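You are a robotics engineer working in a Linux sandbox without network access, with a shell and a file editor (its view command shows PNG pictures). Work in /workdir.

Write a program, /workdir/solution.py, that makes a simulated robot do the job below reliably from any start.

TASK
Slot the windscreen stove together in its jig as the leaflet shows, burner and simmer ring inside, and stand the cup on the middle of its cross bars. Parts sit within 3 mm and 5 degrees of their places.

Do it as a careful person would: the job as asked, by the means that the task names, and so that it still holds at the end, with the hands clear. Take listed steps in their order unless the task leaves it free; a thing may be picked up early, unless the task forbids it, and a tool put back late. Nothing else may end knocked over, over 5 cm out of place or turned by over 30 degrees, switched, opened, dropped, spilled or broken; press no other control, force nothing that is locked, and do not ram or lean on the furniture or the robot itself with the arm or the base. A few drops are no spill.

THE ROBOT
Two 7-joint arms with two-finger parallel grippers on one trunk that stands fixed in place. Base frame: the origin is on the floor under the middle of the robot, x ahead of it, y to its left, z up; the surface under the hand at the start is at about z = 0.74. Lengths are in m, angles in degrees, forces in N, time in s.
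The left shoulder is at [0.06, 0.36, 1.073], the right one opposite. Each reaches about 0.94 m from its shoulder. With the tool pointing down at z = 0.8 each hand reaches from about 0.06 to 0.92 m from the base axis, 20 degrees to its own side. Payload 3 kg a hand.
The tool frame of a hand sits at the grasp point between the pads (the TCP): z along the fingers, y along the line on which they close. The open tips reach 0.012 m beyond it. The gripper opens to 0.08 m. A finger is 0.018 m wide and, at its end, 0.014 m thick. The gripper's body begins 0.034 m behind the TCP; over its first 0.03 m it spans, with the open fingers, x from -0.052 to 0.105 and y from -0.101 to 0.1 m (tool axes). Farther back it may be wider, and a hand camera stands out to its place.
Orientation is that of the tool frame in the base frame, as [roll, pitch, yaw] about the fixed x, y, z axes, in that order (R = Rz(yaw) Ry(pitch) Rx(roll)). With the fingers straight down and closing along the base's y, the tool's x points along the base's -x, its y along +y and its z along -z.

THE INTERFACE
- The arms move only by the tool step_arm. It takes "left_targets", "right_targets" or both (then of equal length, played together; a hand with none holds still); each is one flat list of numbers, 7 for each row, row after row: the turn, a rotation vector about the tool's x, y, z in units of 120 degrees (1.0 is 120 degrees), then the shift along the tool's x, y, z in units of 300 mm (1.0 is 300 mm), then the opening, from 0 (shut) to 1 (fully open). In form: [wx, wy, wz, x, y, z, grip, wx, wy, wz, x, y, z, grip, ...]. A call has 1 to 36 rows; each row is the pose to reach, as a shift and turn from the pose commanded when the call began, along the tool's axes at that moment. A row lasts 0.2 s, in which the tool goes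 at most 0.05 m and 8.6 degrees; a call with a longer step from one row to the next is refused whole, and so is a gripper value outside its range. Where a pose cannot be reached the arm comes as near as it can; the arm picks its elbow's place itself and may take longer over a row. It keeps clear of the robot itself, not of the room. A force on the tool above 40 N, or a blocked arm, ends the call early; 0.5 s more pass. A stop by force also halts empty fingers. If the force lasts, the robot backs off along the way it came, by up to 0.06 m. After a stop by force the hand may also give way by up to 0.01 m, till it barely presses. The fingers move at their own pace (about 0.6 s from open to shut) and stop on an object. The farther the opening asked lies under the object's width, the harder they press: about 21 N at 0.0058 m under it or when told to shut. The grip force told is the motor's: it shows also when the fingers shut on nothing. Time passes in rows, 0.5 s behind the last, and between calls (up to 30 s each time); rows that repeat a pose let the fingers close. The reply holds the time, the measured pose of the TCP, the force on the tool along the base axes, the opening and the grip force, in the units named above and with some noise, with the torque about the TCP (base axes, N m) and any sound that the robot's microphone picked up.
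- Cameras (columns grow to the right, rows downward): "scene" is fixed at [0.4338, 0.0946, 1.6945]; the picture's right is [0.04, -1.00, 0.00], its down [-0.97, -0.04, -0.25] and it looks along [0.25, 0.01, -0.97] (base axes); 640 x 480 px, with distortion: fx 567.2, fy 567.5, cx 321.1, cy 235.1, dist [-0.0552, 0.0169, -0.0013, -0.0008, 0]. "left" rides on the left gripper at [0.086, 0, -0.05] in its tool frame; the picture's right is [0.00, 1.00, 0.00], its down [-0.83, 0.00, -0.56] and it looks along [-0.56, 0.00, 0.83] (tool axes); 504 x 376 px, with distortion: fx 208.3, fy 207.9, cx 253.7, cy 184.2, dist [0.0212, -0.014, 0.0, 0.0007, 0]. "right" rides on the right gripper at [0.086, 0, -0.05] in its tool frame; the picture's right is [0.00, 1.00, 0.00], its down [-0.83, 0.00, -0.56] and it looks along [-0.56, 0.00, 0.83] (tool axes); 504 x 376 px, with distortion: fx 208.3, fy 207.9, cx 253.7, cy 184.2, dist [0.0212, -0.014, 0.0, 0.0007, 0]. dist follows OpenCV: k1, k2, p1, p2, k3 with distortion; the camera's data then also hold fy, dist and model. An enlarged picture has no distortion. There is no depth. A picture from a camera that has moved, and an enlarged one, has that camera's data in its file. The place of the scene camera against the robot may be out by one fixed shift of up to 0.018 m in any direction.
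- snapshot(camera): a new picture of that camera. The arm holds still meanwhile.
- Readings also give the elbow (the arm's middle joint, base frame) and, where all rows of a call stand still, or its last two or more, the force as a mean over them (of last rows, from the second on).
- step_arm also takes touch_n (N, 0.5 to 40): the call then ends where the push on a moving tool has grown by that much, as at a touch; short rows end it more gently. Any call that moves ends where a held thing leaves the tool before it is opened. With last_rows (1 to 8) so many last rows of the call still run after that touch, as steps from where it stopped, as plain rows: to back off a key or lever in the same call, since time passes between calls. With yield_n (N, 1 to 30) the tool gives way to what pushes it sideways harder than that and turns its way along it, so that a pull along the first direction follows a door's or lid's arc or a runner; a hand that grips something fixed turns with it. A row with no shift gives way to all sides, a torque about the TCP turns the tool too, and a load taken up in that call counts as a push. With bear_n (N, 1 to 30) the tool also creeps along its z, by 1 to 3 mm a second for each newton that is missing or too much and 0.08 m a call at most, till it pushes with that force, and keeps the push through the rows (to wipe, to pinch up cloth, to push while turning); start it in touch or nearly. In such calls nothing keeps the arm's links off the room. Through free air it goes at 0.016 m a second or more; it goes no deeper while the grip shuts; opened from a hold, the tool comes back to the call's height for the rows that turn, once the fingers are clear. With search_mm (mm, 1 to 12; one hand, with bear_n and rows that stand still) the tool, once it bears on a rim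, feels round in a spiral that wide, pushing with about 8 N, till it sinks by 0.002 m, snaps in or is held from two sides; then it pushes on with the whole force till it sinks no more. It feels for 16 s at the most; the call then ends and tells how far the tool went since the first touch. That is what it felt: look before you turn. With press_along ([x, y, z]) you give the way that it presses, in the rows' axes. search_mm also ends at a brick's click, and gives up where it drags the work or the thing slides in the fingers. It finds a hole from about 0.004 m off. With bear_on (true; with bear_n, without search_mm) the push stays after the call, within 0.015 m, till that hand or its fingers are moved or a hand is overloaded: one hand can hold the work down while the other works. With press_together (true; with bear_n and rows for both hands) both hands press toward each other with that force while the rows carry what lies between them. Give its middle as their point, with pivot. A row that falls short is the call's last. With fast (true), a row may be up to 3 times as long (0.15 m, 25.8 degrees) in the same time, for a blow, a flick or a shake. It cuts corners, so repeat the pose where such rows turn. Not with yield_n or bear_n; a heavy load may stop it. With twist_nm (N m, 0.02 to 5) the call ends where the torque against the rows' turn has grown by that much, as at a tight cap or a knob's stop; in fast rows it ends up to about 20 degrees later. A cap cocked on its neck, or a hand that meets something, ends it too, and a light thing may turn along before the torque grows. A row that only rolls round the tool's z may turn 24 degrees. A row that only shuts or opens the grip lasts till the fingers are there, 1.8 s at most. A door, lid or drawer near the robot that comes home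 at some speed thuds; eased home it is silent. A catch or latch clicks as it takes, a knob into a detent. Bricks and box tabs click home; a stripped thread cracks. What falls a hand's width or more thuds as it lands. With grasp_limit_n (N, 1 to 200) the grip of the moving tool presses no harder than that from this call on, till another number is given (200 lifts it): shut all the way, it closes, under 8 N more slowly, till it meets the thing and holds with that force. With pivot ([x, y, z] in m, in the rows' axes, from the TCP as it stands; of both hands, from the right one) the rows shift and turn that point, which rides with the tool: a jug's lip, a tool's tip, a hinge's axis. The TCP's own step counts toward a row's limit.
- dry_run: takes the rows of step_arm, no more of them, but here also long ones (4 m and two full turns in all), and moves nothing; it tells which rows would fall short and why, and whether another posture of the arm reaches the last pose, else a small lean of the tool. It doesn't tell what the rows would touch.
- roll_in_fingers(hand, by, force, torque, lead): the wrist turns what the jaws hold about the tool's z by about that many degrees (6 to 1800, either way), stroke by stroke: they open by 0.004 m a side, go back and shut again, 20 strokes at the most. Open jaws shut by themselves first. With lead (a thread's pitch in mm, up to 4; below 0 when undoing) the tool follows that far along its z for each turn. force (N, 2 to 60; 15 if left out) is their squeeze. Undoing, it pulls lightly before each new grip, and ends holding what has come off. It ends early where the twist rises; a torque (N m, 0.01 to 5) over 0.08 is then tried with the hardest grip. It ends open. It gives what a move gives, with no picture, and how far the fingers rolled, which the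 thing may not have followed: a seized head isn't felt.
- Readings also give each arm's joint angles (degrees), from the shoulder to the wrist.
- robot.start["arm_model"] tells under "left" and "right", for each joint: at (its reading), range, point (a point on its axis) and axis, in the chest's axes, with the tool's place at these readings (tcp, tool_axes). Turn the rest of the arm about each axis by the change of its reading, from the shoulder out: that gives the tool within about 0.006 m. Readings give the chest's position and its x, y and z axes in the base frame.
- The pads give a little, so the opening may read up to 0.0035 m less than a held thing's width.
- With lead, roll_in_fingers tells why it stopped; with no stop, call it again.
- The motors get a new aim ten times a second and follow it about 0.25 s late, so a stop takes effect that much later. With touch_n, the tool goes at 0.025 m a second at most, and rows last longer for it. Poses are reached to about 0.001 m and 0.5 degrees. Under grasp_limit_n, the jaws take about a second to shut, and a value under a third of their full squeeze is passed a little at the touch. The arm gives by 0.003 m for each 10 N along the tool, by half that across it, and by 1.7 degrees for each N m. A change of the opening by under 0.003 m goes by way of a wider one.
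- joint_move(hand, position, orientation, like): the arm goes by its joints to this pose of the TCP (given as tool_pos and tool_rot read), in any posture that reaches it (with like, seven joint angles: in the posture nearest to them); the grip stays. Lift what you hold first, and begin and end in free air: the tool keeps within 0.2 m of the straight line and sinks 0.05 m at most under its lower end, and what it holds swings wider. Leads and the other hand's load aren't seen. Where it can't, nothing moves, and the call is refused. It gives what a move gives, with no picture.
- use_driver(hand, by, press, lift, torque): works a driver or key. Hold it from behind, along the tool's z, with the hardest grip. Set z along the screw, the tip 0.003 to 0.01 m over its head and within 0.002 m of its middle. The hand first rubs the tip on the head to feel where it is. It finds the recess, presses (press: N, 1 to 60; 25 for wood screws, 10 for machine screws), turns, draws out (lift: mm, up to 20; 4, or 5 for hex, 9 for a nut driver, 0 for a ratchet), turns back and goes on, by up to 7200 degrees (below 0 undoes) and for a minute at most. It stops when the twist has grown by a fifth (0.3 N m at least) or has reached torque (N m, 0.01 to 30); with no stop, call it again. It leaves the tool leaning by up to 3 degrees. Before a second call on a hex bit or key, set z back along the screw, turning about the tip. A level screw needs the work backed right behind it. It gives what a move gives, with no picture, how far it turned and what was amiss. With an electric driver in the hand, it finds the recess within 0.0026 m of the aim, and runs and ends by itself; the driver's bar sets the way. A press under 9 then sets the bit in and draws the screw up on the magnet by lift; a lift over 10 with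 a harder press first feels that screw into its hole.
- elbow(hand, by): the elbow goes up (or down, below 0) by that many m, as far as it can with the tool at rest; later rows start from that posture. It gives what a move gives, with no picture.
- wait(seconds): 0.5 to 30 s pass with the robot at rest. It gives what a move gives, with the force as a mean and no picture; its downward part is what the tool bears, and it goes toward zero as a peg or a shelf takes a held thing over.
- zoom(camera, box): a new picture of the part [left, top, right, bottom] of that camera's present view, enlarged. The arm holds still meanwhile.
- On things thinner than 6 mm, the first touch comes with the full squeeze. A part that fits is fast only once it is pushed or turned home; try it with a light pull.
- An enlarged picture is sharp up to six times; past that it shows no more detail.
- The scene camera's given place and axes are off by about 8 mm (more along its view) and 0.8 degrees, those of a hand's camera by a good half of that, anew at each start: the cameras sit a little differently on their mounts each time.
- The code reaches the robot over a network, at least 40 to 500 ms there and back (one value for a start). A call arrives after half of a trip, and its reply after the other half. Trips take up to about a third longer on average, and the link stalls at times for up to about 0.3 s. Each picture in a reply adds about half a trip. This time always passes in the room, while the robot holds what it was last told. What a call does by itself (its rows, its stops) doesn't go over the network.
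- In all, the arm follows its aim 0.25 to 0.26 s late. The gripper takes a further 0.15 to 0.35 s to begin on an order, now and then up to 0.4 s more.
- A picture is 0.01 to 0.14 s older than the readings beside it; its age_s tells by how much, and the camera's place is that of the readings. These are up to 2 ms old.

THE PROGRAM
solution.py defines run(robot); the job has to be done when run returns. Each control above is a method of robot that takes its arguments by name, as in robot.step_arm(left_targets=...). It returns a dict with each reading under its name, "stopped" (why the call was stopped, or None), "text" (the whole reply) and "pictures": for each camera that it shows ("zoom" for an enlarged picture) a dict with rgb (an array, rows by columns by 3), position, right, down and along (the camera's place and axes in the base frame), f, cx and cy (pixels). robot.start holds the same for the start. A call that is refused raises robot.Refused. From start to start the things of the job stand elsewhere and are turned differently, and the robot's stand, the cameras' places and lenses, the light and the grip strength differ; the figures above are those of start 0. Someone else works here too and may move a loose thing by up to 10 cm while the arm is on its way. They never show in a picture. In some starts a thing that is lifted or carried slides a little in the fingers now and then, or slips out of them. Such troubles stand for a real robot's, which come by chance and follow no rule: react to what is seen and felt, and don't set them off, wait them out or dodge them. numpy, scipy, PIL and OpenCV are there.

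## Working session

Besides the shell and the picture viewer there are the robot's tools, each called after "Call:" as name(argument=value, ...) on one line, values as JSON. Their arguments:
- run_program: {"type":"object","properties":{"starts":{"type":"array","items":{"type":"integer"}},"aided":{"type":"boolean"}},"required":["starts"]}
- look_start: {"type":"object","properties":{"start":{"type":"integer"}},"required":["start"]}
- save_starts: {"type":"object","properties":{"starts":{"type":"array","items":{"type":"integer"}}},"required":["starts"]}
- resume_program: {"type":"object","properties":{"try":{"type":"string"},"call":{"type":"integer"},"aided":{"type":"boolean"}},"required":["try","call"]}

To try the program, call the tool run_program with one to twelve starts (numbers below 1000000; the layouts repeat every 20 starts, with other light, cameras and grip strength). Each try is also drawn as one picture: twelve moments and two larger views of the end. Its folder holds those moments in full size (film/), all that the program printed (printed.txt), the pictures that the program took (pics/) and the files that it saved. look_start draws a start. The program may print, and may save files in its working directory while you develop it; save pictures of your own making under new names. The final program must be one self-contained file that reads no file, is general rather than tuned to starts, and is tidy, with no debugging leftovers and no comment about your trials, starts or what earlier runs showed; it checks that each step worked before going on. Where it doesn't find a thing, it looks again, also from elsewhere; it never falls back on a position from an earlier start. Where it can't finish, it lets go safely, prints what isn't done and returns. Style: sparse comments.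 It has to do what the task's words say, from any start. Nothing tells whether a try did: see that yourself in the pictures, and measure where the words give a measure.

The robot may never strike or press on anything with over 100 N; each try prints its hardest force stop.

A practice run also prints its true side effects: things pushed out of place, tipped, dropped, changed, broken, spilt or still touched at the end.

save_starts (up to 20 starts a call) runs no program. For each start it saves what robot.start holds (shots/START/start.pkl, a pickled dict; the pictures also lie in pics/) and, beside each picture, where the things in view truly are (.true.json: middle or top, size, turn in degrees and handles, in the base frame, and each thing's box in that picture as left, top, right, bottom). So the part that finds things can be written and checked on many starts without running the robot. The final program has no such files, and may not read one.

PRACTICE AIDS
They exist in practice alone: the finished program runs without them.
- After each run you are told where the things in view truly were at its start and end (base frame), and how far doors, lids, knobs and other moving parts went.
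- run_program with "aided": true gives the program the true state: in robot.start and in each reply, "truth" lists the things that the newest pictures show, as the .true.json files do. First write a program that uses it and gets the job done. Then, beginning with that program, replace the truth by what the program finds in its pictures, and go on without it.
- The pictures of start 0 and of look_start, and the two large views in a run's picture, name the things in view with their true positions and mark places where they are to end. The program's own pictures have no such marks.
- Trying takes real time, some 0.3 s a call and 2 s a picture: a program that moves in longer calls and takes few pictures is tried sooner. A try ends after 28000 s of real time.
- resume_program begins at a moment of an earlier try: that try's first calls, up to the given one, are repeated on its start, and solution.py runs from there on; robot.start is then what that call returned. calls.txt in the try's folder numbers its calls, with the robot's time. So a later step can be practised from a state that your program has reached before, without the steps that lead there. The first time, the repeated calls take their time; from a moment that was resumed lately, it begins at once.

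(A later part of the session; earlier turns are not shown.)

```bash
cd /workdir && cat src/a_geo.py src/b_models.py
```

```text
"""Builds the windscreen stove in the leaflet's order and stands the cup on it.

Both hand cameras are first calibrated on the jig. Each part is then found by fitting its edges,
grasped clear of its neighbours, measured again in the fingers just above its place,
lowered by touch, and checked once it is let go. A part that slips, falls or has been moved
is looked for anew and taken up as it lies, if need be by way of the other hand.
"""
import collections
import contextlib
import functools
import heapq
import itertools

import cv2
import numpy as np
from scipy.optimize import least_squares
from scipy.spatial.transform import Rotation as Rot

MM = 0.001
X, Y, Z = np.eye(3)
MM_DEG = np.array([MM] * 3 + [np.pi / 180] * 3)


class Trouble(Exception):
    """A step did not work."""


# ---------------------------------------------------------------- geometry

def unit(v):
    return v / np.maximum(np.linalg.norm(v, axis=-1, keepdims=True), 1e-12)


def frame(R=None, p=(0, 0, 0)):
    T = np.eye(4)
    if R is not None:
        T[:3, :3] = R
    T[:3, 3] = p
    return T


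def turn(axis, degrees):
    return frame(Rot.from_rotvec(np.asarray(axis, float) * degrees, degrees=True).as_matrix())


def shift(x=0.0, y=0.0, z=0.0):
    return frame(p=(x, y, z))


def twist(v):
    """The pose, or poses, of a shift and a rotation vector."""
    T = np.tile(np.eye(4), v.shape[:-1] + (1, 1))
    T[..., :3, :3], T[..., :3, 3] = Rot.from_rotvec(v[..., 3:]).as_matrix(), v[..., :3]
    return T


def untwist(T):
    return np.r_[T[:3, 3], Rot.from_matrix(T[:3, :3]).as_rotvec()]


def inv(T):
    return frame(T[:3, :3].T, -T[:3, :3].T @ T[:3, 3])


def apply(T, P):
    return np.asarray(P) @ T[:3, :3].T + T[:3, 3]


def swing(a, b):
    """The smallest turn that takes direction a to b."""
    axis = np.cross(a, b)
    if np.linalg.norm(axis) < 1e-9:
        return np.eye(4) if a @ b > 0 else turn(X, 180)
    return turn(unit(axis), between(a, b))


def between(a, b):
    return np.degrees(np.arctan2(np.linalg.norm(np.cross(a, b)), np.dot(a, b)))


def apart(A, B):
    """Distance and angle between two poses."""
    d = untwist(inv(A) @ B)
    return np.linalg.norm(d[:3]), np.degrees(np.linalg.norm(d[3:]))


def turned_about(point, rotation):
    return shift(*point) @ rotation @ shift(*-np.asarray(point))


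def bearing(v):
    return np.degrees(np.arctan2(v[1], v[0]))


def circle(n):
    a = np.linspace(0, 2 * np.pi, n, endpoint=False)
    return np.c_[np.cos(a), np.sin(a), 0 * a]


# ---------------------------------------------------------------- solids (sizes given in mm)

class Box:
    """A plain block in the frame `at` that only hides things or is in the way."""

    def __init__(self, x0, x1, y0, y1, z0, z1, at=np.eye(4)):
        self.at = at
        self.lo = np.array([min(x0, x1), min(y0, y1), min(z0, z1)]) * MM
        self.hi = np.array([max(x0, x1), max(y0, y1), max(z0, z1)]) * MM

    def inside(self, P):
        return np.ones(P.shape[:-1], bool)

    def distance(self, P):
        d = np.abs(apply(inv(self.at), P) - (self.lo + self.hi) / 2) - (self.hi - self.lo) / 2
        return np.linalg.norm(np.maximum(d, 0), axis=-1) + np.minimum(d.max(-1), 0)

    def skin(self, step):
        """Points all over the faces."""
        lines = [np.linspace(a, b, 2 + int((b - a) / step)) for a, b in zip(self.lo, self.hi)]
        P = np.stack(np.meshgrid(*lines), -1).reshape(-1, 3)
        return apply(self.at, P[np.any((P == self.lo) | (P == self.hi), 1)])


class Prism(Box):
    """An outline with holes, drawn out along the z of the frame `at`."""

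    def __init__(self, outline, z0, z1, at=np.eye(4), holes=(), step=2.0, weight=1.0):
        loops = [np.array(loop, float) * MM for loop in (outline, *holes)]
        z0, z1 = z0 * MM, z1 * MM
        self.at, self.weight = at, weight
        self.lo, self.hi = np.r_[loops[0].min(0), z0], np.r_[loops[0].max(0), z1]
        self.cell = max(0.1 * MM, (self.hi - self.lo)[:2].max() / 1200)
        self.mask = np.zeros(np.ceil((self.hi - self.lo)[1::-1] / self.cell).astype(int) + 1, np.uint8)
        rows = []

        def edge(a, b, n1, n2):
            n = max(1, round(np.linalg.norm(b - a) / (step * MM)))
            rows.extend((a + (b - a) * (i + 0.5) / n, unit(b - a), n1, n2) for i in range(n))

        for k, loop in enumerate(loops):
            corners = np.round((loop - self.lo[:2]) / self.cell * 16).astype(np.int32)
            cv2.fillPoly(self.mask, [corners], int(k == 0), shift=4)
            ahead = np.roll(loop, -1, 0)
            sense = np.sign(np.sum(loop[:, 0] * ahead[:, 1] - loop[:, 1] * ahead[:, 0])) * (-1 if k else 1)
            d = unit(ahead - loop)
            out = np.c_[d[:, 1], -d[:, 0], np.zeros(len(d))] * sense
            for i, (a, b) in enumerate(zip(loop, ahead)):
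                edge(np.r_[a, z0], np.r_[b, z0], out[i], -Z)
                edge(np.r_[a, z1], np.r_[b, z1], out[i], Z)
                if out[i] @ out[i - 1] < 0.85:
                    edge(np.r_[a, z0], np.r_[a, z1], out[i], out[i - 1])
        rows = np.array(rows)
        self.points = apply(at, rows[:, 0])
        self.tangents, self.n1, self.n2 = (rows[:, i] @ at[:3, :3].T for i in (1, 2, 3))

    def edges(self, eye):
        """Points, tangents, outward directions and weights of the edges that face the eye."""
        ray = unit(eye - self.points)
        f1, f2 = np.sum(ray * self.n1, 1), np.sum(ray * self.n2, 1)
        ok = np.maximum(f1, f2) > 0
        w = np.where(np.minimum(f1, f2) < 0.02, 1.0, 0.4) * self.weight
        return self.points[ok], self.tangents[ok], unit(self.n1 + self.n2)[ok], w[ok]

    def inside(self, P):
        ij = np.round((P[..., :2] - self.lo[:2]) / self.cell).astype(int)
        ij = np.clip(ij, 0, np.array(self.mask.shape[::-1]) - 1)
        return self.mask[ij[..., 1], ij[..., 0]] > 0


class Tube:
    """A round solid about z. `rims` gives the weights of its circles: outer and inner, foot and top."""

    def __init__(self, r0, r1, z0, z1, rims=(1, 1, 1, 1)):
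        self.at, self.r0, self.r1 = np.eye(4), r0 * MM, r1 * MM
        self.lo, self.hi = np.array([-r1, -r1, z0]) * MM, np.array([r1, r1, z1]) * MM
        self.rims = list(zip(itertools.product(((self.r1, 1), (self.r0, -1)), ((z0 * MM, -Z), (z1 * MM, Z))), rims))
        self.points = np.concatenate([circle(48) * self.r1 + Z * z * MM
                                      for z in np.linspace(z0, z1, 2 + int((z1 - z0) / 8))])

    def edges(self, eye):
        out, rows = circle(72), []
        for ((r, sense), (z, end)), weight in self.rims:
            P = out * r + Z * z
            ray = unit(eye - P)
            ok = np.maximum(np.sum(ray * out, 1) * sense, ray @ end) > 0
            rows.append((P[ok], np.cross(Z, out)[ok], unit(out * sense + end)[ok], np.full(ok.sum(), weight * (r > 0))))
        far = np.hypot(*eye[:2])
        z = np.arange(self.lo[2] + MM, self.hi[2], 2 * MM)
        for side in (-1, 1) if far > self.r1 * 1.05 else ():
            a = np.arctan2(eye[1], eye[0]) + side * np.arccos(self.r1 / far)
            n = np.tile([np.cos(a), np.sin(a), 0], (len(z), 1))
            rows.append((n * self.r1 + z[:, None] * Z, 0 * n + Z, n, np.ones(len(z))))
        return tuple(np.concatenate(column) for column in zip(*rows))

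    def inside(self, P):
        r = np.hypot(P[..., 0], P[..., 1])
        return (r >= self.r0) & (r <= self.r1)

    def distance(self, P):
        out = np.hypot(P[..., 0], P[..., 1]) - self.r1
        up = np.maximum(self.lo[2] - P[..., 2], P[..., 2] - self.hi[2])
        return np.hypot(np.maximum(out, 0), np.maximum(up, 0)) + np.minimum(np.maximum(out, up), 0)


def block(x0, x1, y0, y1, z0, z1, **options):
    return Prism([(x0, y0), (x1, y0), (x1, y1), (x0, y1)], z0, z1, **options)


def edges_of(solids, eye):
    return [np.concatenate(column) for column in zip(*(solid.edges(eye) for solid in solids))]


def unhidden(P, eye, things):
    """Which of the points the eye sees past the (solids, pose) pairs."""
    free = np.ones(len(P), bool)
    for solids, T in things:
        for solid in solids:
            back = inv(T @ solid.at)
            a = apply(back, P)
            d = apply(back, eye) - a
            d[np.abs(d) < 1e-9] = 1e-9
            t0, t1 = (solid.lo - a) / d, (solid.hi - a) / d
            near, far = np.maximum(np.minimum(t0, t1).max(1), 0), np.minimum(np.maximum(t0, t1).min(1), 1)
            hit = free & (near < far)
            if hit.any():
                t = near[hit, None] + (far - near)[hit, None] * np.linspace(0.01, 0.99, 20)
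                free[hit] = ~solid.inside(a[hit, None] + d[hit, None] * t[..., None]).any(1)
    return free


# ---------------------------------------------------------------- the kit
# The board's frame is at the middle of its top, x away from the robot.

BOARD_Z, BOARD_THICK = 0.752, 12 * MM
FLOOR_TOP, SPAN = 3.0, 46.0
RACK_X, RACKS = 60, ((120, 12), (170, 12), (220, 12), (-120, 12), (-170, 8), (-220, 8))

BOARD = block(-140, 140, -260, 260, -12, 0, step=4)
TABLE = Box(-900, 900, -1500, 1500, -100, -12)
LEAFLET = Box(0, 340, -280, 280, -80, 0, at=shift(172 * MM, 0, -BOARD_THICK) @ turn(Y, -55))
BACK_ROW = [Box(135, 400, 300, 1200, -12, 85), Box(190, 400, -350, -900, -12, 60)]
RACK_BLOCKS = [block(RACK_X - 28, RACK_X + 28, y + s * 1.3, y + s * 8, 0, h, step=4)
               for y, h in RACKS for s in (-1, 1)]
JIG = [solid for s in (-1, 1) for solid in (block(-70.3, 70.3, s * 61.35, s * 70.3, 0, 4.1, weight=0.6),
                                            block(s * 61.35, s * 70.3, -60.2, 60.2, 0, 4.1, weight=0.6))]
RAIL = np.array([(1.2, FLOOR_TOP), (4.15, FLOOR_TOP), (4.15, 17.1), (2.63, 17.1), (1.2, 14.6)])
FLOOR = [block(-59.8, 59.8, -59.8, 59.8, 0, FLOOR_TOP), Tube(25.7, 27.7, FLOOR_TOP, 6.1, rims=(0, 0.5, 0, 0.7))] + [
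    Prism(RAIL * [side, 1] + [y, 0], -30, 30, at=frame(np.array([Y, Z, X]).T))
    for y in (-SPAN, SPAN) for side in (-1, 1)]


def sheet(height, lower, upper, holes_at=None):
    """A 114 mm plate along x with chamfered slots (x, depth) from below and from above."""
    def side(slots):
        points = [(-57, 1.5), (-55.5, 0)]
        for x, depth in slots:
            points += [(x - 4.1, 0), (x - 1.6, 2.5), (x - 1.6, depth), (x + 1.6, depth), (x + 1.6, 2.5), (x + 4.1, 0)]
        return np.array(points + [(55.5, 0), (57, 1.5)])

    outline = np.r_[side(lower), (side(upper) * [1, -1] + [0, height])[::-1]]
    holes = [circle(12)[:, :2] * 3.5 + [x, holes_at] for x in range(-30, 31, 12) if holes_at]
    return [Prism(outline, -1, 1, at=turn(X, 90), holes=holes)]


class Part:
    """A piece of the kit. Its frame is at the middle of its foot, z up when built in.

    It goes in by `sinks`, and the fingertips reach `depth` down its sides. Each of `turns` leaves it the same.
    `sketch` holds the closed loops of its rough outline about its middle. A fit that scores `sure` is beyond doubt.
    `paint` holds points that have its colour, with their normals and the areas that they stand for.
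    """

    def __init__(self, name, solids, height, goal, sinks, depth, colour):
        self.name, self.solids, self.goal, self.colour = name, list(solids), goal, colour
        self.height, self.sinks, self.depth = height * MM, sinks * MM, depth * MM
        self.points = np.concatenate([solid.points for solid in solids])
        self.middle = Z * self.height / 2
        self.flip = turned_about(self.middle, turn(Y, 180))
        self.pose = self.whereabouts = None
        self.placed, self.rests_on, self.misses = False, [], 0

    @property
    def centre(self):
        return apply(self.pose, self.middle)

    def change(self, A, B):
        """How far its middle and its upright differ between two poses."""
        return np.linalg.norm(apply(A, self.middle) - apply(B, self.middle)), between(A[:3, 2], B[:3, 2])


class Plate(Part):
    width, reach, feet, sure = 2 * MM, 66 * MM, np.outer((-SPAN, SPAN), X) * MM, 0.76
    turns = [turn(Z, 0), turn(Z, 180)]

    def __init__(self, name, solids, height, goal, sinks, depth, rack, colour=None, crossed=False):
        super().__init__(name, solids, height, goal, sinks, depth, colour)
        self.rack, self.crossed = shift(RACK_X * MM, RACKS[rack][0] * MM), crossed
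        corners = np.array([(-57, 0, -height / 2), (57, 0, -height / 2), (57, 0, height / 2), (-57, 0, height / 2)]) * MM
        self.sketch = np.concatenate([np.linspace(a, b, round(np.linalg.norm(b - a) / 0.014), endpoint=False)
                                      for a, b in zip(corners, np.roll(corners, -1, 0))])[None]
        self.paint = np.array(list(itertools.product(range(-40, 41, 4), (-1.3, 1.3), np.linspace(4, height - 4, 4)))) * MM
        self.paint_normals, self.paint_areas = unit(self.paint * Y), np.ones(len(self.paint))


class Round(Part):
    feet, sure = np.zeros((1, 3)), 0.68
    turns = [turn(Z, yaw) for yaw in range(0, 360, 9)]

    def __init__(self, name, solids, height, goal, sinks, depth, radius, colour, paint):
        super().__init__(name, solids, height, goal, sinks, depth, colour)
        self.width, self.reach = 2 * radius * MM, np.hypot(radius, height / 2) * MM
        self.sketch = np.array([circle(14) * (radius + 0.5) * MM + end * self.middle for end in (-1, 1)])
        self.paint = np.concatenate([(circle(36) * r + Z * z) * MM for r, z, _ in paint])
        self.paint_normals = np.concatenate([circle(36) * (up == 0) + Z * up for _, _, up in paint])
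        self.paint_areas = np.hypot(*self.paint[:, :2].T)


def make_kit():
    """The parts in the leaflet's order, with their places on the floor plate."""
    def place(x, y, z, yaw=0):
        return shift(x * MM, y * MM, (FLOOR_TOP + z) * MM) @ turn(Z, yaw)

    slots, notches = [(-SPAN, 32.3), (SPAN, 32.3)], [(-SPAN, 6), (SPAN, 6)]
    side_wall = sheet(64, [], [slots[0], (0, 6), slots[1]], holes_at=24)
    end_wall = sheet(64, slots, [(0, 6)], holes_at=13)
    burner = [Tube(0, 24, 0, 26, rims=(0.6, 0, 0, 0)), Tube(0, 24.3, 26, 27, rims=(0.3, 0.3, 0, 0)),
              Tube(0, 23.6, 27, 29.4, rims=(0, 0.7, 0, 0)), Tube(0, 14.9, 29.4, 30, rims=(0, 2, 0, 0))]
    ring = [Tube(25, 27, 0, 11, rims=(1, 0.7, 0.5, 0)), Tube(9.9, 26.3, 10, 12, rims=(0, 0.3, 0.4, 2))]
    cup = [Tube(27.1, 29, 0.4, 61.5, rims=(0.7, 0.6, 0, 1)), Tube(0, 27.1, 0, 2, rims=(0, 0, 0, 0)),
           Tube(29, 29.6, 42, 54.5, rims=(1, 1, 0, 0))]
    ring_paint = ([(r, 12.3, 1) for r in (13, 18, 22, 25)] + [(27.3, z, 0) for z in (3, 8)]
                  + [(r, 9.7, -1) for r in (13, 18, 22)])
    kit = [
        Round('burner', burner, 30, place(0, 0, 0), 3.5, 22, 24, 'blue', [(24.4, z, 0) for z in range(3, 25, 4)]),
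        Round('simmer ring', ring, 12, place(0, 0, 20), 10, 9.5, 27, 'brass', ring_paint),
        Plate('first side wall', side_wall, 64, place(0, -SPAN, 0), 14.5, 28, rack=0),
        Plate('second side wall', side_wall, 64, place(0, SPAN, 0), 14.5, 28, rack=1),
        Plate('first end wall', end_wall, 64, place(SPAN, 0, 0, 90), 64, 28, rack=2),
        Plate('second end wall', end_wall, 64, place(-SPAN, 0, 0, 90), 64, 28, rack=3),
        Plate('brass cross bar', sheet(24, notches, [(0, 12)]), 24, place(0, 0, 52, 90), 12, 13.5, rack=4, colour='gold'),
        Plate('red cross bar', sheet(24, [notches[0], (0, 12), notches[1]], []), 24, place(0, 0, 52), 24, 13.5,
              rack=5, colour='red', crossed=True),
        Round('cup', cup, 62, place(0, 0, 76), 0, 32, 29.6, 'orange', [(30, z, 0) for z in (44, 48, 52)]),
    ]
    for k, below in ((1, [0]), (4, [2, 3]), (5, [2, 3]), (6, [2, 3]), (7, [4, 5]), (8, [6, 7])):
        kit[k].rests_on = [kit[i] for i in below]
    return kit
```

Call:
run_program(starts=[84,85,86,87,88,89,90,91,92,93,94,95])

```text
start 84: the program ran to its end; ended at 478 s after 322 calls; force stops 0; side effects: none; picture: runs/036_start84/film.png
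truly, at the start (base frame, m): blue jet burner middle [0.829, -0.151, 0.767], turned 100.0 degrees; brass simmer ring middle [0.668, 0.235, 0.746], turned 106.0 degrees; silver side wall middle [0.755, 0.011, 0.784], turned 0.0 degrees; silver side wall middle [0.755, 0.061, 0.784], turned 0.0 degrees; black end wall middle [0.755, 0.109, 0.784], turned 0.0 degrees; black end wall middle [0.755, -0.231, 0.784], turned 0.0 degrees; brass cross bar middle [0.755, -0.28, 0.764], turned 0.0 degrees; red cross bar middle [0.755, -0.33, 0.764], turned 0.0 degrees; orange banded cup middle [0.739, -0.429, 0.771], turned 128.0 degrees; red lead middle [0.634, 0.31, 0.743]; red plug middle [0.752, 0.28, 0.746], turned -90.0 degrees; red plug middle [0.752, 0.34, 0.746], turned -90.0 degrees; grey lead middle [0.634, 0.45, 0.742]; stove floor plate middle [0.695, -0.11, 0.76], turned -90.0 degrees; slot stove project board middle [0.695, -0.11, 0.752], turned -90.0 degrees; grey plug middle [0.751, 0.42, 0.745], turned -90.0 degrees
truly, at the end (base frame, m): blue jet burner middle [0.696, -0.109, 0.77], turned 146.0 degrees; brass simmer ring middle [0.696, -0.109, 0.781], turned 114.0 degrees; silver side wall middle [0.695, -0.156, 0.787], turned 0.0 degrees; silver side wall middle [0.696, -0.064, 0.787], turned 0.0 degrees; black end wall middle [0.649, -0.11, 0.787], turned -90.0 degrees; black end wall middle [0.742, -0.109, 0.787], turned 90.0 degrees; brass cross bar middle [0.696, -0.11, 0.819], turned 90.0 degrees; red cross bar middle [0.696, -0.11, 0.819], turned 0.0 degrees; orange banded cup middle [0.695, -0.11, 0.862], turned 146.0 degrees; grey lead middle [0.634, 0.45, 0.742]; red lead middle [0.634, 0.31, 0.743]

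start 85: the program ran to its end; ended at 390 s after 253 calls; force stops 0; side effects: none; picture: runs/036_start85/film.png
truly, at the start (base frame, m): blue jet burner middle [0.632, 0.12, 0.767], turned 86.0 degrees; brass simmer ring middle [0.601, 0.215, 0.757], turned 116.0 degrees; silver side wall middle [0.805, 0.161, 0.784], turned 0.0 degrees; silver side wall middle [0.805, 0.211, 0.784], turned 0.0 degrees; black end wall middle [0.805, 0.259, 0.784], turned 0.0 degrees; black end wall middle [0.805, -0.081, 0.784], turned 0.0 degrees; brass cross bar middle [0.805, -0.13, 0.764], turned 0.0 degrees; red cross bar middle [0.805, -0.18, 0.764], turned 0.0 degrees; orange banded cup middle [0.782, -0.273, 0.771], turned -83.0 degrees; red lead middle [0.684, 0.46, 0.743]; stove floor plate middle [0.745, 0.04, 0.76], turned -90.0 degrees; slot stove project board middle [0.745, 0.04, 0.752], turned -90.0 degrees
truly, at the end (base frame, m): blue jet burner middle [0.745, 0.041, 0.77], turned 85.0 degrees; brass simmer ring middle [0.745, 0.042, 0.781], turned 44.0 degrees; silver side wall middle [0.745, -0.006, 0.787], turned 0.0 degrees; silver side wall middle [0.745, 0.086, 0.787], turned 0.0 degrees; black end wall middle [0.791, 0.04, 0.787], turned -90.0 degrees; black end wall middle [0.699, 0.041, 0.787], turned 90.0 degrees; brass cross bar middle [0.745, 0.04, 0.819], turned 90.0 degrees; red cross bar middle [0.746, 0.04, 0.819], turned 0.0 degrees; orange banded cup middle [0.745, 0.041, 0.862], turned -102.0 degrees

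start 86: the program ran to its end; ended at 391 s after 253 calls; force stops 0; side effects: none; picture: runs/036_start86/film.png
truly, at the start (base frame, m): blue jet burner middle [0.472, -0.147, 0.755], turned -173.0 degrees; brass simmer ring middle [0.765, -0.045, 0.758], turned 129.0 degrees; silver side wall middle [0.705, 0.061, 0.784], turned 0.0 degrees; silver side wall middle [0.705, 0.111, 0.784], turned 0.0 degrees; black end wall middle [0.705, 0.159, 0.784], turned 0.0 degrees; black end wall middle [0.705, -0.181, 0.784], turned 0.0 degrees; brass cross bar middle [0.705, -0.23, 0.764], turned 0.0 degrees; red cross bar middle [0.705, -0.28, 0.764], turned 0.0 degrees; orange banded cup middle [0.491, -0.038, 0.78], turned -134.0 degrees; red lead middle [0.584, 0.36, 0.743]; red plug middle [0.702, 0.33, 0.746], turned -90.0 degrees; red plug middle [0.702, 0.39, 0.746], turned -90.0 degrees; stove floor plate middle [0.645, -0.06, 0.76], turned -90.0 degrees; slot stove project board middle [0.645, -0.06, 0.752], turned -90.0 degrees; grey lead middle [0.584, 0.5, 0.742]; grey plug middle [0.701, 0.47, 0.745], turned -90.0 degrees
truly, at the end (base frame, m): blue jet burner middle [0.646, -0.06, 0.77], turned -131.0 degrees; brass simmer ring middle [0.646, -0.06, 0.781], turned 153.0 degrees; silver side wall middle [0.646, -0.106, 0.787], turned 0.0 degrees; silver side wall middle [0.646, -0.014, 0.787], turned 0.0 degrees; black end wall middle [0.599, -0.06, 0.787], turned -90.0 degrees; black end wall middle [0.691, -0.06, 0.787], turned 90.0 degrees; brass cross bar middle [0.646, -0.06, 0.819], turned 90.0 degrees; red cross bar middle [0.646, -0.06, 0.819], turned 0.0 degrees; orange banded cup middle [0.646, -0.06, 0.862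], turned -152.0 degrees; grey lead middle [0.584, 0.5, 0.742]; red lead middle [0.584, 0.36, 0.743]

start 87: the program ran to its end; ended at 432 s after 252 calls; force stops 0; side effects: none; picture: runs/036_start87/film.png
truly, at the start (base frame, m): blue jet burner middle [0.728, 0.352, 0.755], turned 66.0 degrees; brass simmer ring middle [0.451, -0.012, 0.746], turned -54.0 degrees; silver side wall middle [0.705, 0.161, 0.784], turned 0.0 degrees; silver side wall middle [0.705, 0.211, 0.784], turned 0.0 degrees; black end wall middle [0.705, 0.259, 0.784], turned 0.0 degrees; black end wall middle [0.705, -0.081, 0.784], turned 0.0 degrees; brass cross bar middle [0.705, -0.13, 0.764], turned 0.0 degrees; red cross bar middle [0.705, -0.18, 0.764], turned 0.0 degrees; orange banded cup middle [0.472, 0.143, 0.776], turned 58.0 degrees; red lead middle [0.584, 0.46, 0.743]; red plug middle [0.702, 0.43, 0.746], turned -90.0 degrees; red plug middle [0.702, 0.49, 0.746], turned -90.0 degrees; grey lead middle [0.584, 0.6, 0.742]; grey plug middle [0.701, 0.57, 0.745], turned -90.0 degrees; stove floor plate middle [0.645, 0.04, 0.76], turned -90.0 degrees; slot stove project board middle [0.645, 0.04, 0.752], turned -90.0 degrees
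truly, at the end (base frame, m): blue jet burner middle [0.645, 0.04, 0.77], turned -36.0 degrees; brass simmer ring middle [0.645, 0.041, 0.781], turned -12.0 degrees; silver side wall middle [0.645, -0.005, 0.787], turned 0.0 degrees; silver side wall middle [0.644, 0.087, 0.787], turned 0.0 degrees; black end wall middle [0.691, 0.04, 0.787], turned -90.0 degrees; black end wall middle [0.598, 0.04, 0.787], turned 90.0 degrees; brass cross bar middle [0.644, 0.041, 0.819], turned 90.0 degrees; red cross bar middle [0.644, 0.04, 0.819], turned 0.0 degrees; orange banded cup middle [0.645, 0.04, 0.862], turned 61.0 degrees; red lead middle [0.584, 0.46, 0.743]; grey lead middle [0.584, 0.6, 0.742]

start 88: the program ran to its end; ended at 392 s after 253 calls; force stops 0; side effects: none; picture: runs/036_start88/film.png
truly, at the start (base frame, m): blue jet burner middle [0.768, -0.041, 0.767], turned 122.0 degrees; brass simmer ring middle [0.52, -0.119, 0.758], turned 103.0 degrees; silver side wall middle [0.705, 0.061, 0.784], turned 0.0 degrees; silver side wall middle [0.705, 0.111, 0.784], turned 0.0 degrees; black end wall middle [0.705, 0.159, 0.784], turned 0.0 degrees; black end wall middle [0.705, -0.181, 0.784], turned 0.0 degrees; brass cross bar middle [0.705, -0.23, 0.764], turned 0.0 degrees; red cross bar middle [0.705, -0.28, 0.764], turned 0.0 degrees; orange banded cup middle [0.598, 0.127, 0.783], turned 95.0 degrees; red lead middle [0.584, 0.36, 0.743]; stove floor plate middle [0.645, -0.06, 0.76], turned -90.0 degrees; slot stove project board middle [0.645, -0.06, 0.752], turned -90.0 degrees; red plug middle [0.702, 0.33, 0.746], turned -90.0 degrees; windscreen stove leaflet middle [0.925, -0.132, 0.873], turned -88.0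 degrees; red plug middle [0.702, 0.39, 0.746], turned -90.0 degrees; grey lead middle [0.584, 0.5, 0.742]
truly, at the end (base frame, m): blue jet burner middle [0.646, -0.06, 0.77], turned 145.0 degrees; brass simmer ring middle [0.646, -0.06, 0.781], turned 113.0 degrees; silver side wall middle [0.645, -0.105, 0.787], turned 0.0 degrees; silver side wall middle [0.645, -0.013, 0.787], turned 0.0 degrees; black end wall middle [0.598, -0.059, 0.787], turned -90.0 degrees; black end wall middle [0.69, -0.059, 0.787], turned 90.0 degrees; brass cross bar middle [0.645, -0.06, 0.819], turned 90.0 degrees; red cross bar middle [0.645, -0.06, 0.819], turned 0.0 degrees; orange banded cup middle [0.645, -0.06, 0.862], turned 95.0 degrees; grey lead middle [0.584, 0.5, 0.742]; red lead middle [0.584, 0.36, 0.743]

start 89: the program ran to its end; ended at 457 s after 247 calls; force stops 0; side effects: none; picture: runs/036_start89/film.png
truly, at the start (base frame, m): blue jet burner middle [0.775, 0.012, 0.767], turned -89.0 degrees; brass simmer ring middle [0.576, 0.413, 0.748], turned 129.0 degrees; silver side wall middle [0.705, 0.161, 0.784], turned 0.0 degrees; silver side wall middle [0.705, 0.211, 0.784], turned 0.0 degrees; black end wall middle [0.705, 0.259, 0.784], turned 0.0 degrees; black end wall middle [0.705, -0.081, 0.784], turned 0.0 degrees; brass cross bar middle [0.705, -0.13, 0.764], turned 0.0 degrees; red cross bar middle [0.705, -0.18, 0.764], turned 0.0 degrees; orange banded cup middle [0.475, -0.008, 0.771], turned 49.0 degrees; red lead middle [0.584, 0.46, 0.743]; stove floor plate middle [0.645, 0.04, 0.76], turned -90.0 degrees; slot stove project board middle [0.645, 0.04, 0.752], turned -90.0 degrees; red plug middle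 [0.702, 0.43, 0.746], turned -90.0 degrees; red plug middle [0.702, 0.49, 0.746], turned -90.0 degrees
truly, at the end (base frame, m): blue jet burner middle [0.645, 0.04, 0.77], turned -116.0 degrees; brass simmer ring middle [0.646, 0.04, 0.781], turned 138.0 degrees; silver side wall middle [0.645, -0.006, 0.787], turned 0.0 degrees; silver side wall middle [0.646, 0.086, 0.787], turned 0.0 degrees; black end wall middle [0.691, 0.04, 0.787], turned -90.0 degrees; black end wall middle [0.6, 0.04, 0.787], turned 90.0 degrees; brass cross bar middle [0.645, 0.04, 0.819], turned 90.0 degrees; red cross bar middle [0.646, 0.04, 0.819], turned 0.0 degrees; orange banded cup middle [0.646, 0.04, 0.862], turned 47.0 degrees; red lead middle [0.584, 0.46, 0.743]; grey lead middle [0.584, 0.6, 0.742]

start 90: the program ran to its end; ended at 514 s after 308 calls; force stops 0; side effects: none; picture: runs/036_start90/film.png
truly, at the start (base frame, m): blue jet burner middle [0.525, 0.116, 0.767], turned 150.0 degrees; brass simmer ring middle [0.55, 0.293, 0.758], turned -77.0 degrees; silver side wall middle [0.705, 0.161, 0.784], turned 0.0 degrees; silver side wall middle [0.705, 0.211, 0.784], turned 0.0 degrees; black end wall middle [0.705, 0.259, 0.784], turned 0.0 degrees; black end wall middle [0.705, -0.081, 0.784], turned 0.0 degrees; brass cross bar middle [0.705, -0.13, 0.764], turned 0.0 degrees; red cross bar middle [0.705, -0.18, 0.764], turned 0.0 degrees; orange banded cup middle [0.526, -0.116, 0.783], turned -115.0 degrees; stove floor plate middle [0.645, 0.04, 0.76], turned -90.0 degrees; slot stove project board middle [0.645, 0.04, 0.752], turned -90.0 degrees; red lead middle [0.584, 0.46, 0.743]; red plug middle [0.702, 0.43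, 0.746], turned -90.0 degrees
truly, at the end (base frame, m): blue jet burner middle [0.646, 0.041, 0.77], turned 112.0 degrees; brass simmer ring middle [0.646, 0.041, 0.781], turned -118.0 degrees; silver side wall middle [0.645, -0.005, 0.787], turned 0.0 degrees; silver side wall middle [0.645, 0.087, 0.787], turned 0.0 degrees; black end wall middle [0.691, 0.041, 0.787], turned -90.0 degrees; black end wall middle [0.599, 0.041, 0.787], turned 90.0 degrees; brass cross bar middle [0.645, 0.041, 0.819], turned 90.0 degrees; red cross bar middle [0.645, 0.04, 0.819], turned 0.0 degrees; orange banded cup middle [0.646, 0.04, 0.862], turned -93.0 degrees; red lead middle [0.584, 0.46, 0.743]; grey lead middle [0.584, 0.6, 0.742]

start 91: the program ran to its end; ended at 388 s after 255 calls; force stops 0; side effects: none; picture: runs/036_start91/film.png
truly, at the start (base frame, m): blue jet burner middle [0.79, 0.264, 0.763], turned 82.0 degrees; brass simmer ring middle [0.648, 0.269, 0.753], turned -19.0 degrees; silver side wall middle [0.755, 0.111, 0.784], turned 0.0 degrees; silver side wall middle [0.755, 0.161, 0.784], turned 0.0 degrees; black end wall middle [0.755, 0.209, 0.784], turned 0.0 degrees; black end wall middle [0.755, -0.131, 0.784], turned 0.0 degrees; brass cross bar middle [0.755, -0.18, 0.764], turned 0.0 degrees; red cross bar middle [0.755, -0.23, 0.764], turned 0.0 degrees; orange banded cup middle [0.633, 0.104, 0.783], turned 20.0 degrees; red lead middle [0.634, 0.41, 0.743]; red plug middle [0.752, 0.38, 0.746], turned -90.0 degrees; red plug middle [0.752, 0.44, 0.746], turned -90.0 degrees; grey lead middle [0.634, 0.55, 0.742]; grey plug middle [0.751, 0.52, 0.745], turned -90.0 degrees; grey plug middle [0.751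, 0.58, 0.745], turned -90.0 degrees; stove floor plate middle [0.695, -0.01, 0.76], turned -90.0 degrees
truly, at the end (base frame, m): blue jet burner middle [0.694, -0.01, 0.77], turned 68.0 degrees; brass simmer ring middle [0.694, -0.01, 0.781], turned -29.0 degrees; silver side wall middle [0.695, -0.056, 0.787], turned 0.0 degrees; silver side wall middle [0.695, 0.036, 0.787], turned 0.0 degrees; black end wall middle [0.649, -0.009, 0.787], turned -90.0 degrees; black end wall middle [0.741, -0.01, 0.787], turned 90.0 degrees; brass cross bar middle [0.695, -0.009, 0.819], turned 90.0 degrees; red cross bar middle [0.694, -0.009, 0.819], turned 0.0 degrees; orange banded cup middle [0.694, -0.01, 0.862], turned 39.0 degrees; red lead middle [0.634, 0.41, 0.743]; grey lead middle [0.634, 0.55, 0.742]

start 92: the program ran to its end; ended at 394 s after 250 calls; force stops 0; side effects: none; picture: runs/036_start92/film.png
truly, at the start (base frame, m): blue jet burner middle [0.526, 0.277, 0.767], turned -6.0 degrees; brass simmer ring middle [0.53, 0.016, 0.758], turned 92.0 degrees; silver side wall middle [0.705, 0.211, 0.784], turned 0.0 degrees; silver side wall middle [0.705, 0.261, 0.784], turned 0.0 degrees; black end wall middle [0.705, 0.309, 0.784], turned 0.0 degrees; black end wall middle [0.705, -0.031, 0.784], turned 0.0 degrees; brass cross bar middle [0.705, -0.08, 0.764], turned 0.0 degrees; red cross bar middle [0.705, -0.13, 0.764], turned 0.0 degrees; orange banded cup middle [0.65, -0.196, 0.777], turned -27.0 degrees; stove floor plate middle [0.645, 0.09, 0.76], turned -90.0 degrees; slot stove project board middle [0.645, 0.09, 0.752], turned -90.0 degrees; red lead middle [0.584, 0.51, 0.743]; yellow match box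 middle [0.895, -0.325, 0.748], turned -75.0 degrees; windscreen stove leaflet middle [0.919, 0.041, 0.873], turned -91.0 degrees; tin of stove black middle [0.86, -0.425, 0.755], turned -71.0 degrees
truly, at the end (base frame, m): blue jet burner middle [0.645, 0.09, 0.77], turned -18.0 degrees; brass simmer ring middle [0.645, 0.09, 0.781], turned 128.0 degrees; silver side wall middle [0.645, 0.044, 0.787], turned 0.0 degrees; silver side wall middle [0.645, 0.136, 0.787], turned 0.0 degrees; black end wall middle [0.69, 0.09, 0.787], turned -90.0 degrees; black end wall middle [0.599, 0.09, 0.787], turned 90.0 degrees; brass cross bar middle [0.645, 0.091, 0.819], turned 90.0 degrees; red cross bar middle [0.645, 0.09, 0.819], turned 0.0 degrees; orange banded cup middle [0.645, 0.091, 0.862], turned -30.0 degrees; red lead middle [0.584, 0.51, 0.743]; grey lead middle [0.584, 0.65, 0.742]

start 93: the program ran to its end; ended at 429 s after 255 calls; force stops 0; side effects: none; picture: runs/036_start93/film.png
truly, at the start (base frame, m): blue jet burner middle [0.478, 0.018, 0.755], turned 46.0 degrees; brass simmer ring middle [0.699, 0.298, 0.746], turned 113.0 degrees; silver side wall middle [0.705, 0.111, 0.784], turned 0.0 degrees; silver side wall middle [0.705, 0.161, 0.784], turned 0.0 degrees; black end wall middle [0.705, 0.209, 0.784], turned 0.0 degrees; black end wall middle [0.705, -0.131, 0.784], turned 0.0 degrees; brass cross bar middle [0.705, -0.18, 0.764], turned 0.0 degrees; red cross bar middle [0.705, -0.23, 0.764], turned 0.0 degrees; orange banded cup middle [0.541, -0.186, 0.783], turned 89.0 degrees; red lead middle [0.584, 0.41, 0.743]; red plug middle [0.702, 0.38, 0.746], turned -90.0 degrees; red plug middle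 [0.702, 0.44, 0.746], turned -90.0 degrees; stove floor plate middle [0.645, -0.01, 0.76], turned -90.0 degrees; slot stove project board middle [0.645, -0.01, 0.752], turned -90.0 degrees; grey plug middle [0.701, 0.52, 0.745], turned -90.0 degrees; grey lead middle [0.584, 0.55, 0.742]
truly, at the end (base frame, m): blue jet burner middle [0.645, -0.01, 0.77], turned -13.0 degrees; brass simmer ring middle [0.645, -0.011, 0.781], turned 157.0 degrees; silver side wall middle [0.646, -0.056, 0.787], turned 0.0 degrees; silver side wall middle [0.646, 0.036, 0.787], turned 0.0 degrees; black end wall middle [0.599, -0.01, 0.787], turned -90.0 degrees; black end wall middle [0.692, -0.01, 0.787], turned 90.0 degrees; brass cross bar middle [0.645, -0.01, 0.819], turned 90.0 degrees; red cross bar middle [0.645, -0.01, 0.819], turned 0.0 degrees; orange banded cup middle [0.645, -0.009, 0.862], turned 97.0 degrees; red lead middle [0.584, 0.41, 0.743]; grey lead middle [0.584, 0.55, 0.742]

start 94: the program ran to its end; ended at 519 s after 282 calls; force stops 0; side effects: none; picture: runs/036_start94/film.png
truly, at the start (base frame, m): blue jet burner middle [0.567, 0.062, 0.755], turned 54.0 degrees; brass simmer ring middle [0.667, 0.052, 0.758], turned -95.0 degrees; silver side wall middle [0.805, 0.061, 0.784], turned 0.0 degrees; silver side wall middle [0.805, 0.111, 0.784], turned 0.0 degrees; black end wall middle [0.805, 0.159, 0.784], turned 0.0 degrees; black end wall middle [0.805, -0.181, 0.784], turned 0.0 degrees; brass cross bar middle [0.805, -0.23, 0.764], turned 0.0 degrees; red cross bar middle [0.805, -0.28, 0.764], turned 0.0 degrees; orange banded cup middle [0.686, -0.22, 0.783], turned 126.0 degrees; stove floor plate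 middle [0.745, -0.06, 0.76], turned -90.0 degrees; slot stove project board middle [0.745, -0.06, 0.752], turned -90.0 degrees; red lead middle [0.684, 0.36, 0.743]; red plug middle [0.802, 0.33, 0.746], turned -90.0 degrees; red plug middle [0.802, 0.39, 0.746], turned -90.0 degrees
truly, at the end (base frame, m): blue jet burner middle [0.745, -0.06, 0.77], turned 82.0 degrees; brass simmer ring middle [0.745, -0.059, 0.781], turned -112.0 degrees; silver side wall middle [0.745, -0.106, 0.787], turned 0.0 degrees; silver side wall middle [0.745, -0.014, 0.787], turned 0.0 degrees; black end wall middle [0.699, -0.06, 0.787], turned -90.0 degrees; black end wall middle [0.791, -0.059, 0.787], turned 90.0 degrees; brass cross bar middle [0.745, -0.059, 0.819], turned 90.0 degrees; red cross bar middle [0.745, -0.06, 0.819], turned 0.0 degrees; orange banded cup middle [0.745, -0.059, 0.862], turned 109.0 degrees

start 95: the program ran to its end; ended at 453 s after 271 calls; force stops 0; side effects: none; picture: runs/036_start95/film.png
truly, at the start (base frame, m): blue jet burner middle [0.696, 0.241, 0.755], turned -19.0 degrees; brass simmer ring middle [0.613, 0.076, 0.758], turned 151.0 degrees; silver side wall middle [0.805, 0.061, 0.784], turned 0.0 degrees; silver side wall middle [0.805, 0.111, 0.784], turned 0.0 degrees; black end wall middle [0.805, 0.159, 0.784], turned 0.0 degrees; black end wall middle [0.805, -0.181, 0.784], turned 0.0 degrees; brass cross bar middle [0.805, -0.23, 0.764], turned 0.0 degrees; red cross bar middle [0.805, -0.28, 0.764], turned 0.0 degrees; orange banded cup middle [0.699, -0.198, 0.783], turned -172.0 degrees; red lead middle [0.684, 0.36, 0.743]; stove floor plate middle [0.745, -0.06, 0.76], turned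 -90.0 degrees; slot stove project board middle [0.745, -0.06, 0.752], turned -90.0 degrees; red plug middle [0.802, 0.33, 0.746], turned -90.0 degrees; red plug middle [0.802, 0.39, 0.746], turned -90.0 degrees; grey lead middle [0.684, 0.5, 0.742]
truly, at the end (base frame, m): blue jet burner middle [0.746, -0.06, 0.77], turned 10.0 degrees; brass simmer ring middle [0.746, -0.06, 0.781], turned 141.0 degrees; silver side wall middle [0.745, -0.105, 0.787], turned 0.0 degrees; silver side wall middle [0.745, -0.013, 0.787], turned 0.0 degrees; black end wall middle [0.699, -0.059, 0.787], turned -90.0 degrees; black end wall middle [0.791, -0.059, 0.787], turned 90.0 degrees; brass cross bar middle [0.744, -0.059, 0.819], turned 90.0 degrees; red cross bar middle [0.745, -0.059, 0.819], turned 0.0 degrees; orange banded cup middle [0.745, -0.06, 0.862], turned 165.0 degrees
```

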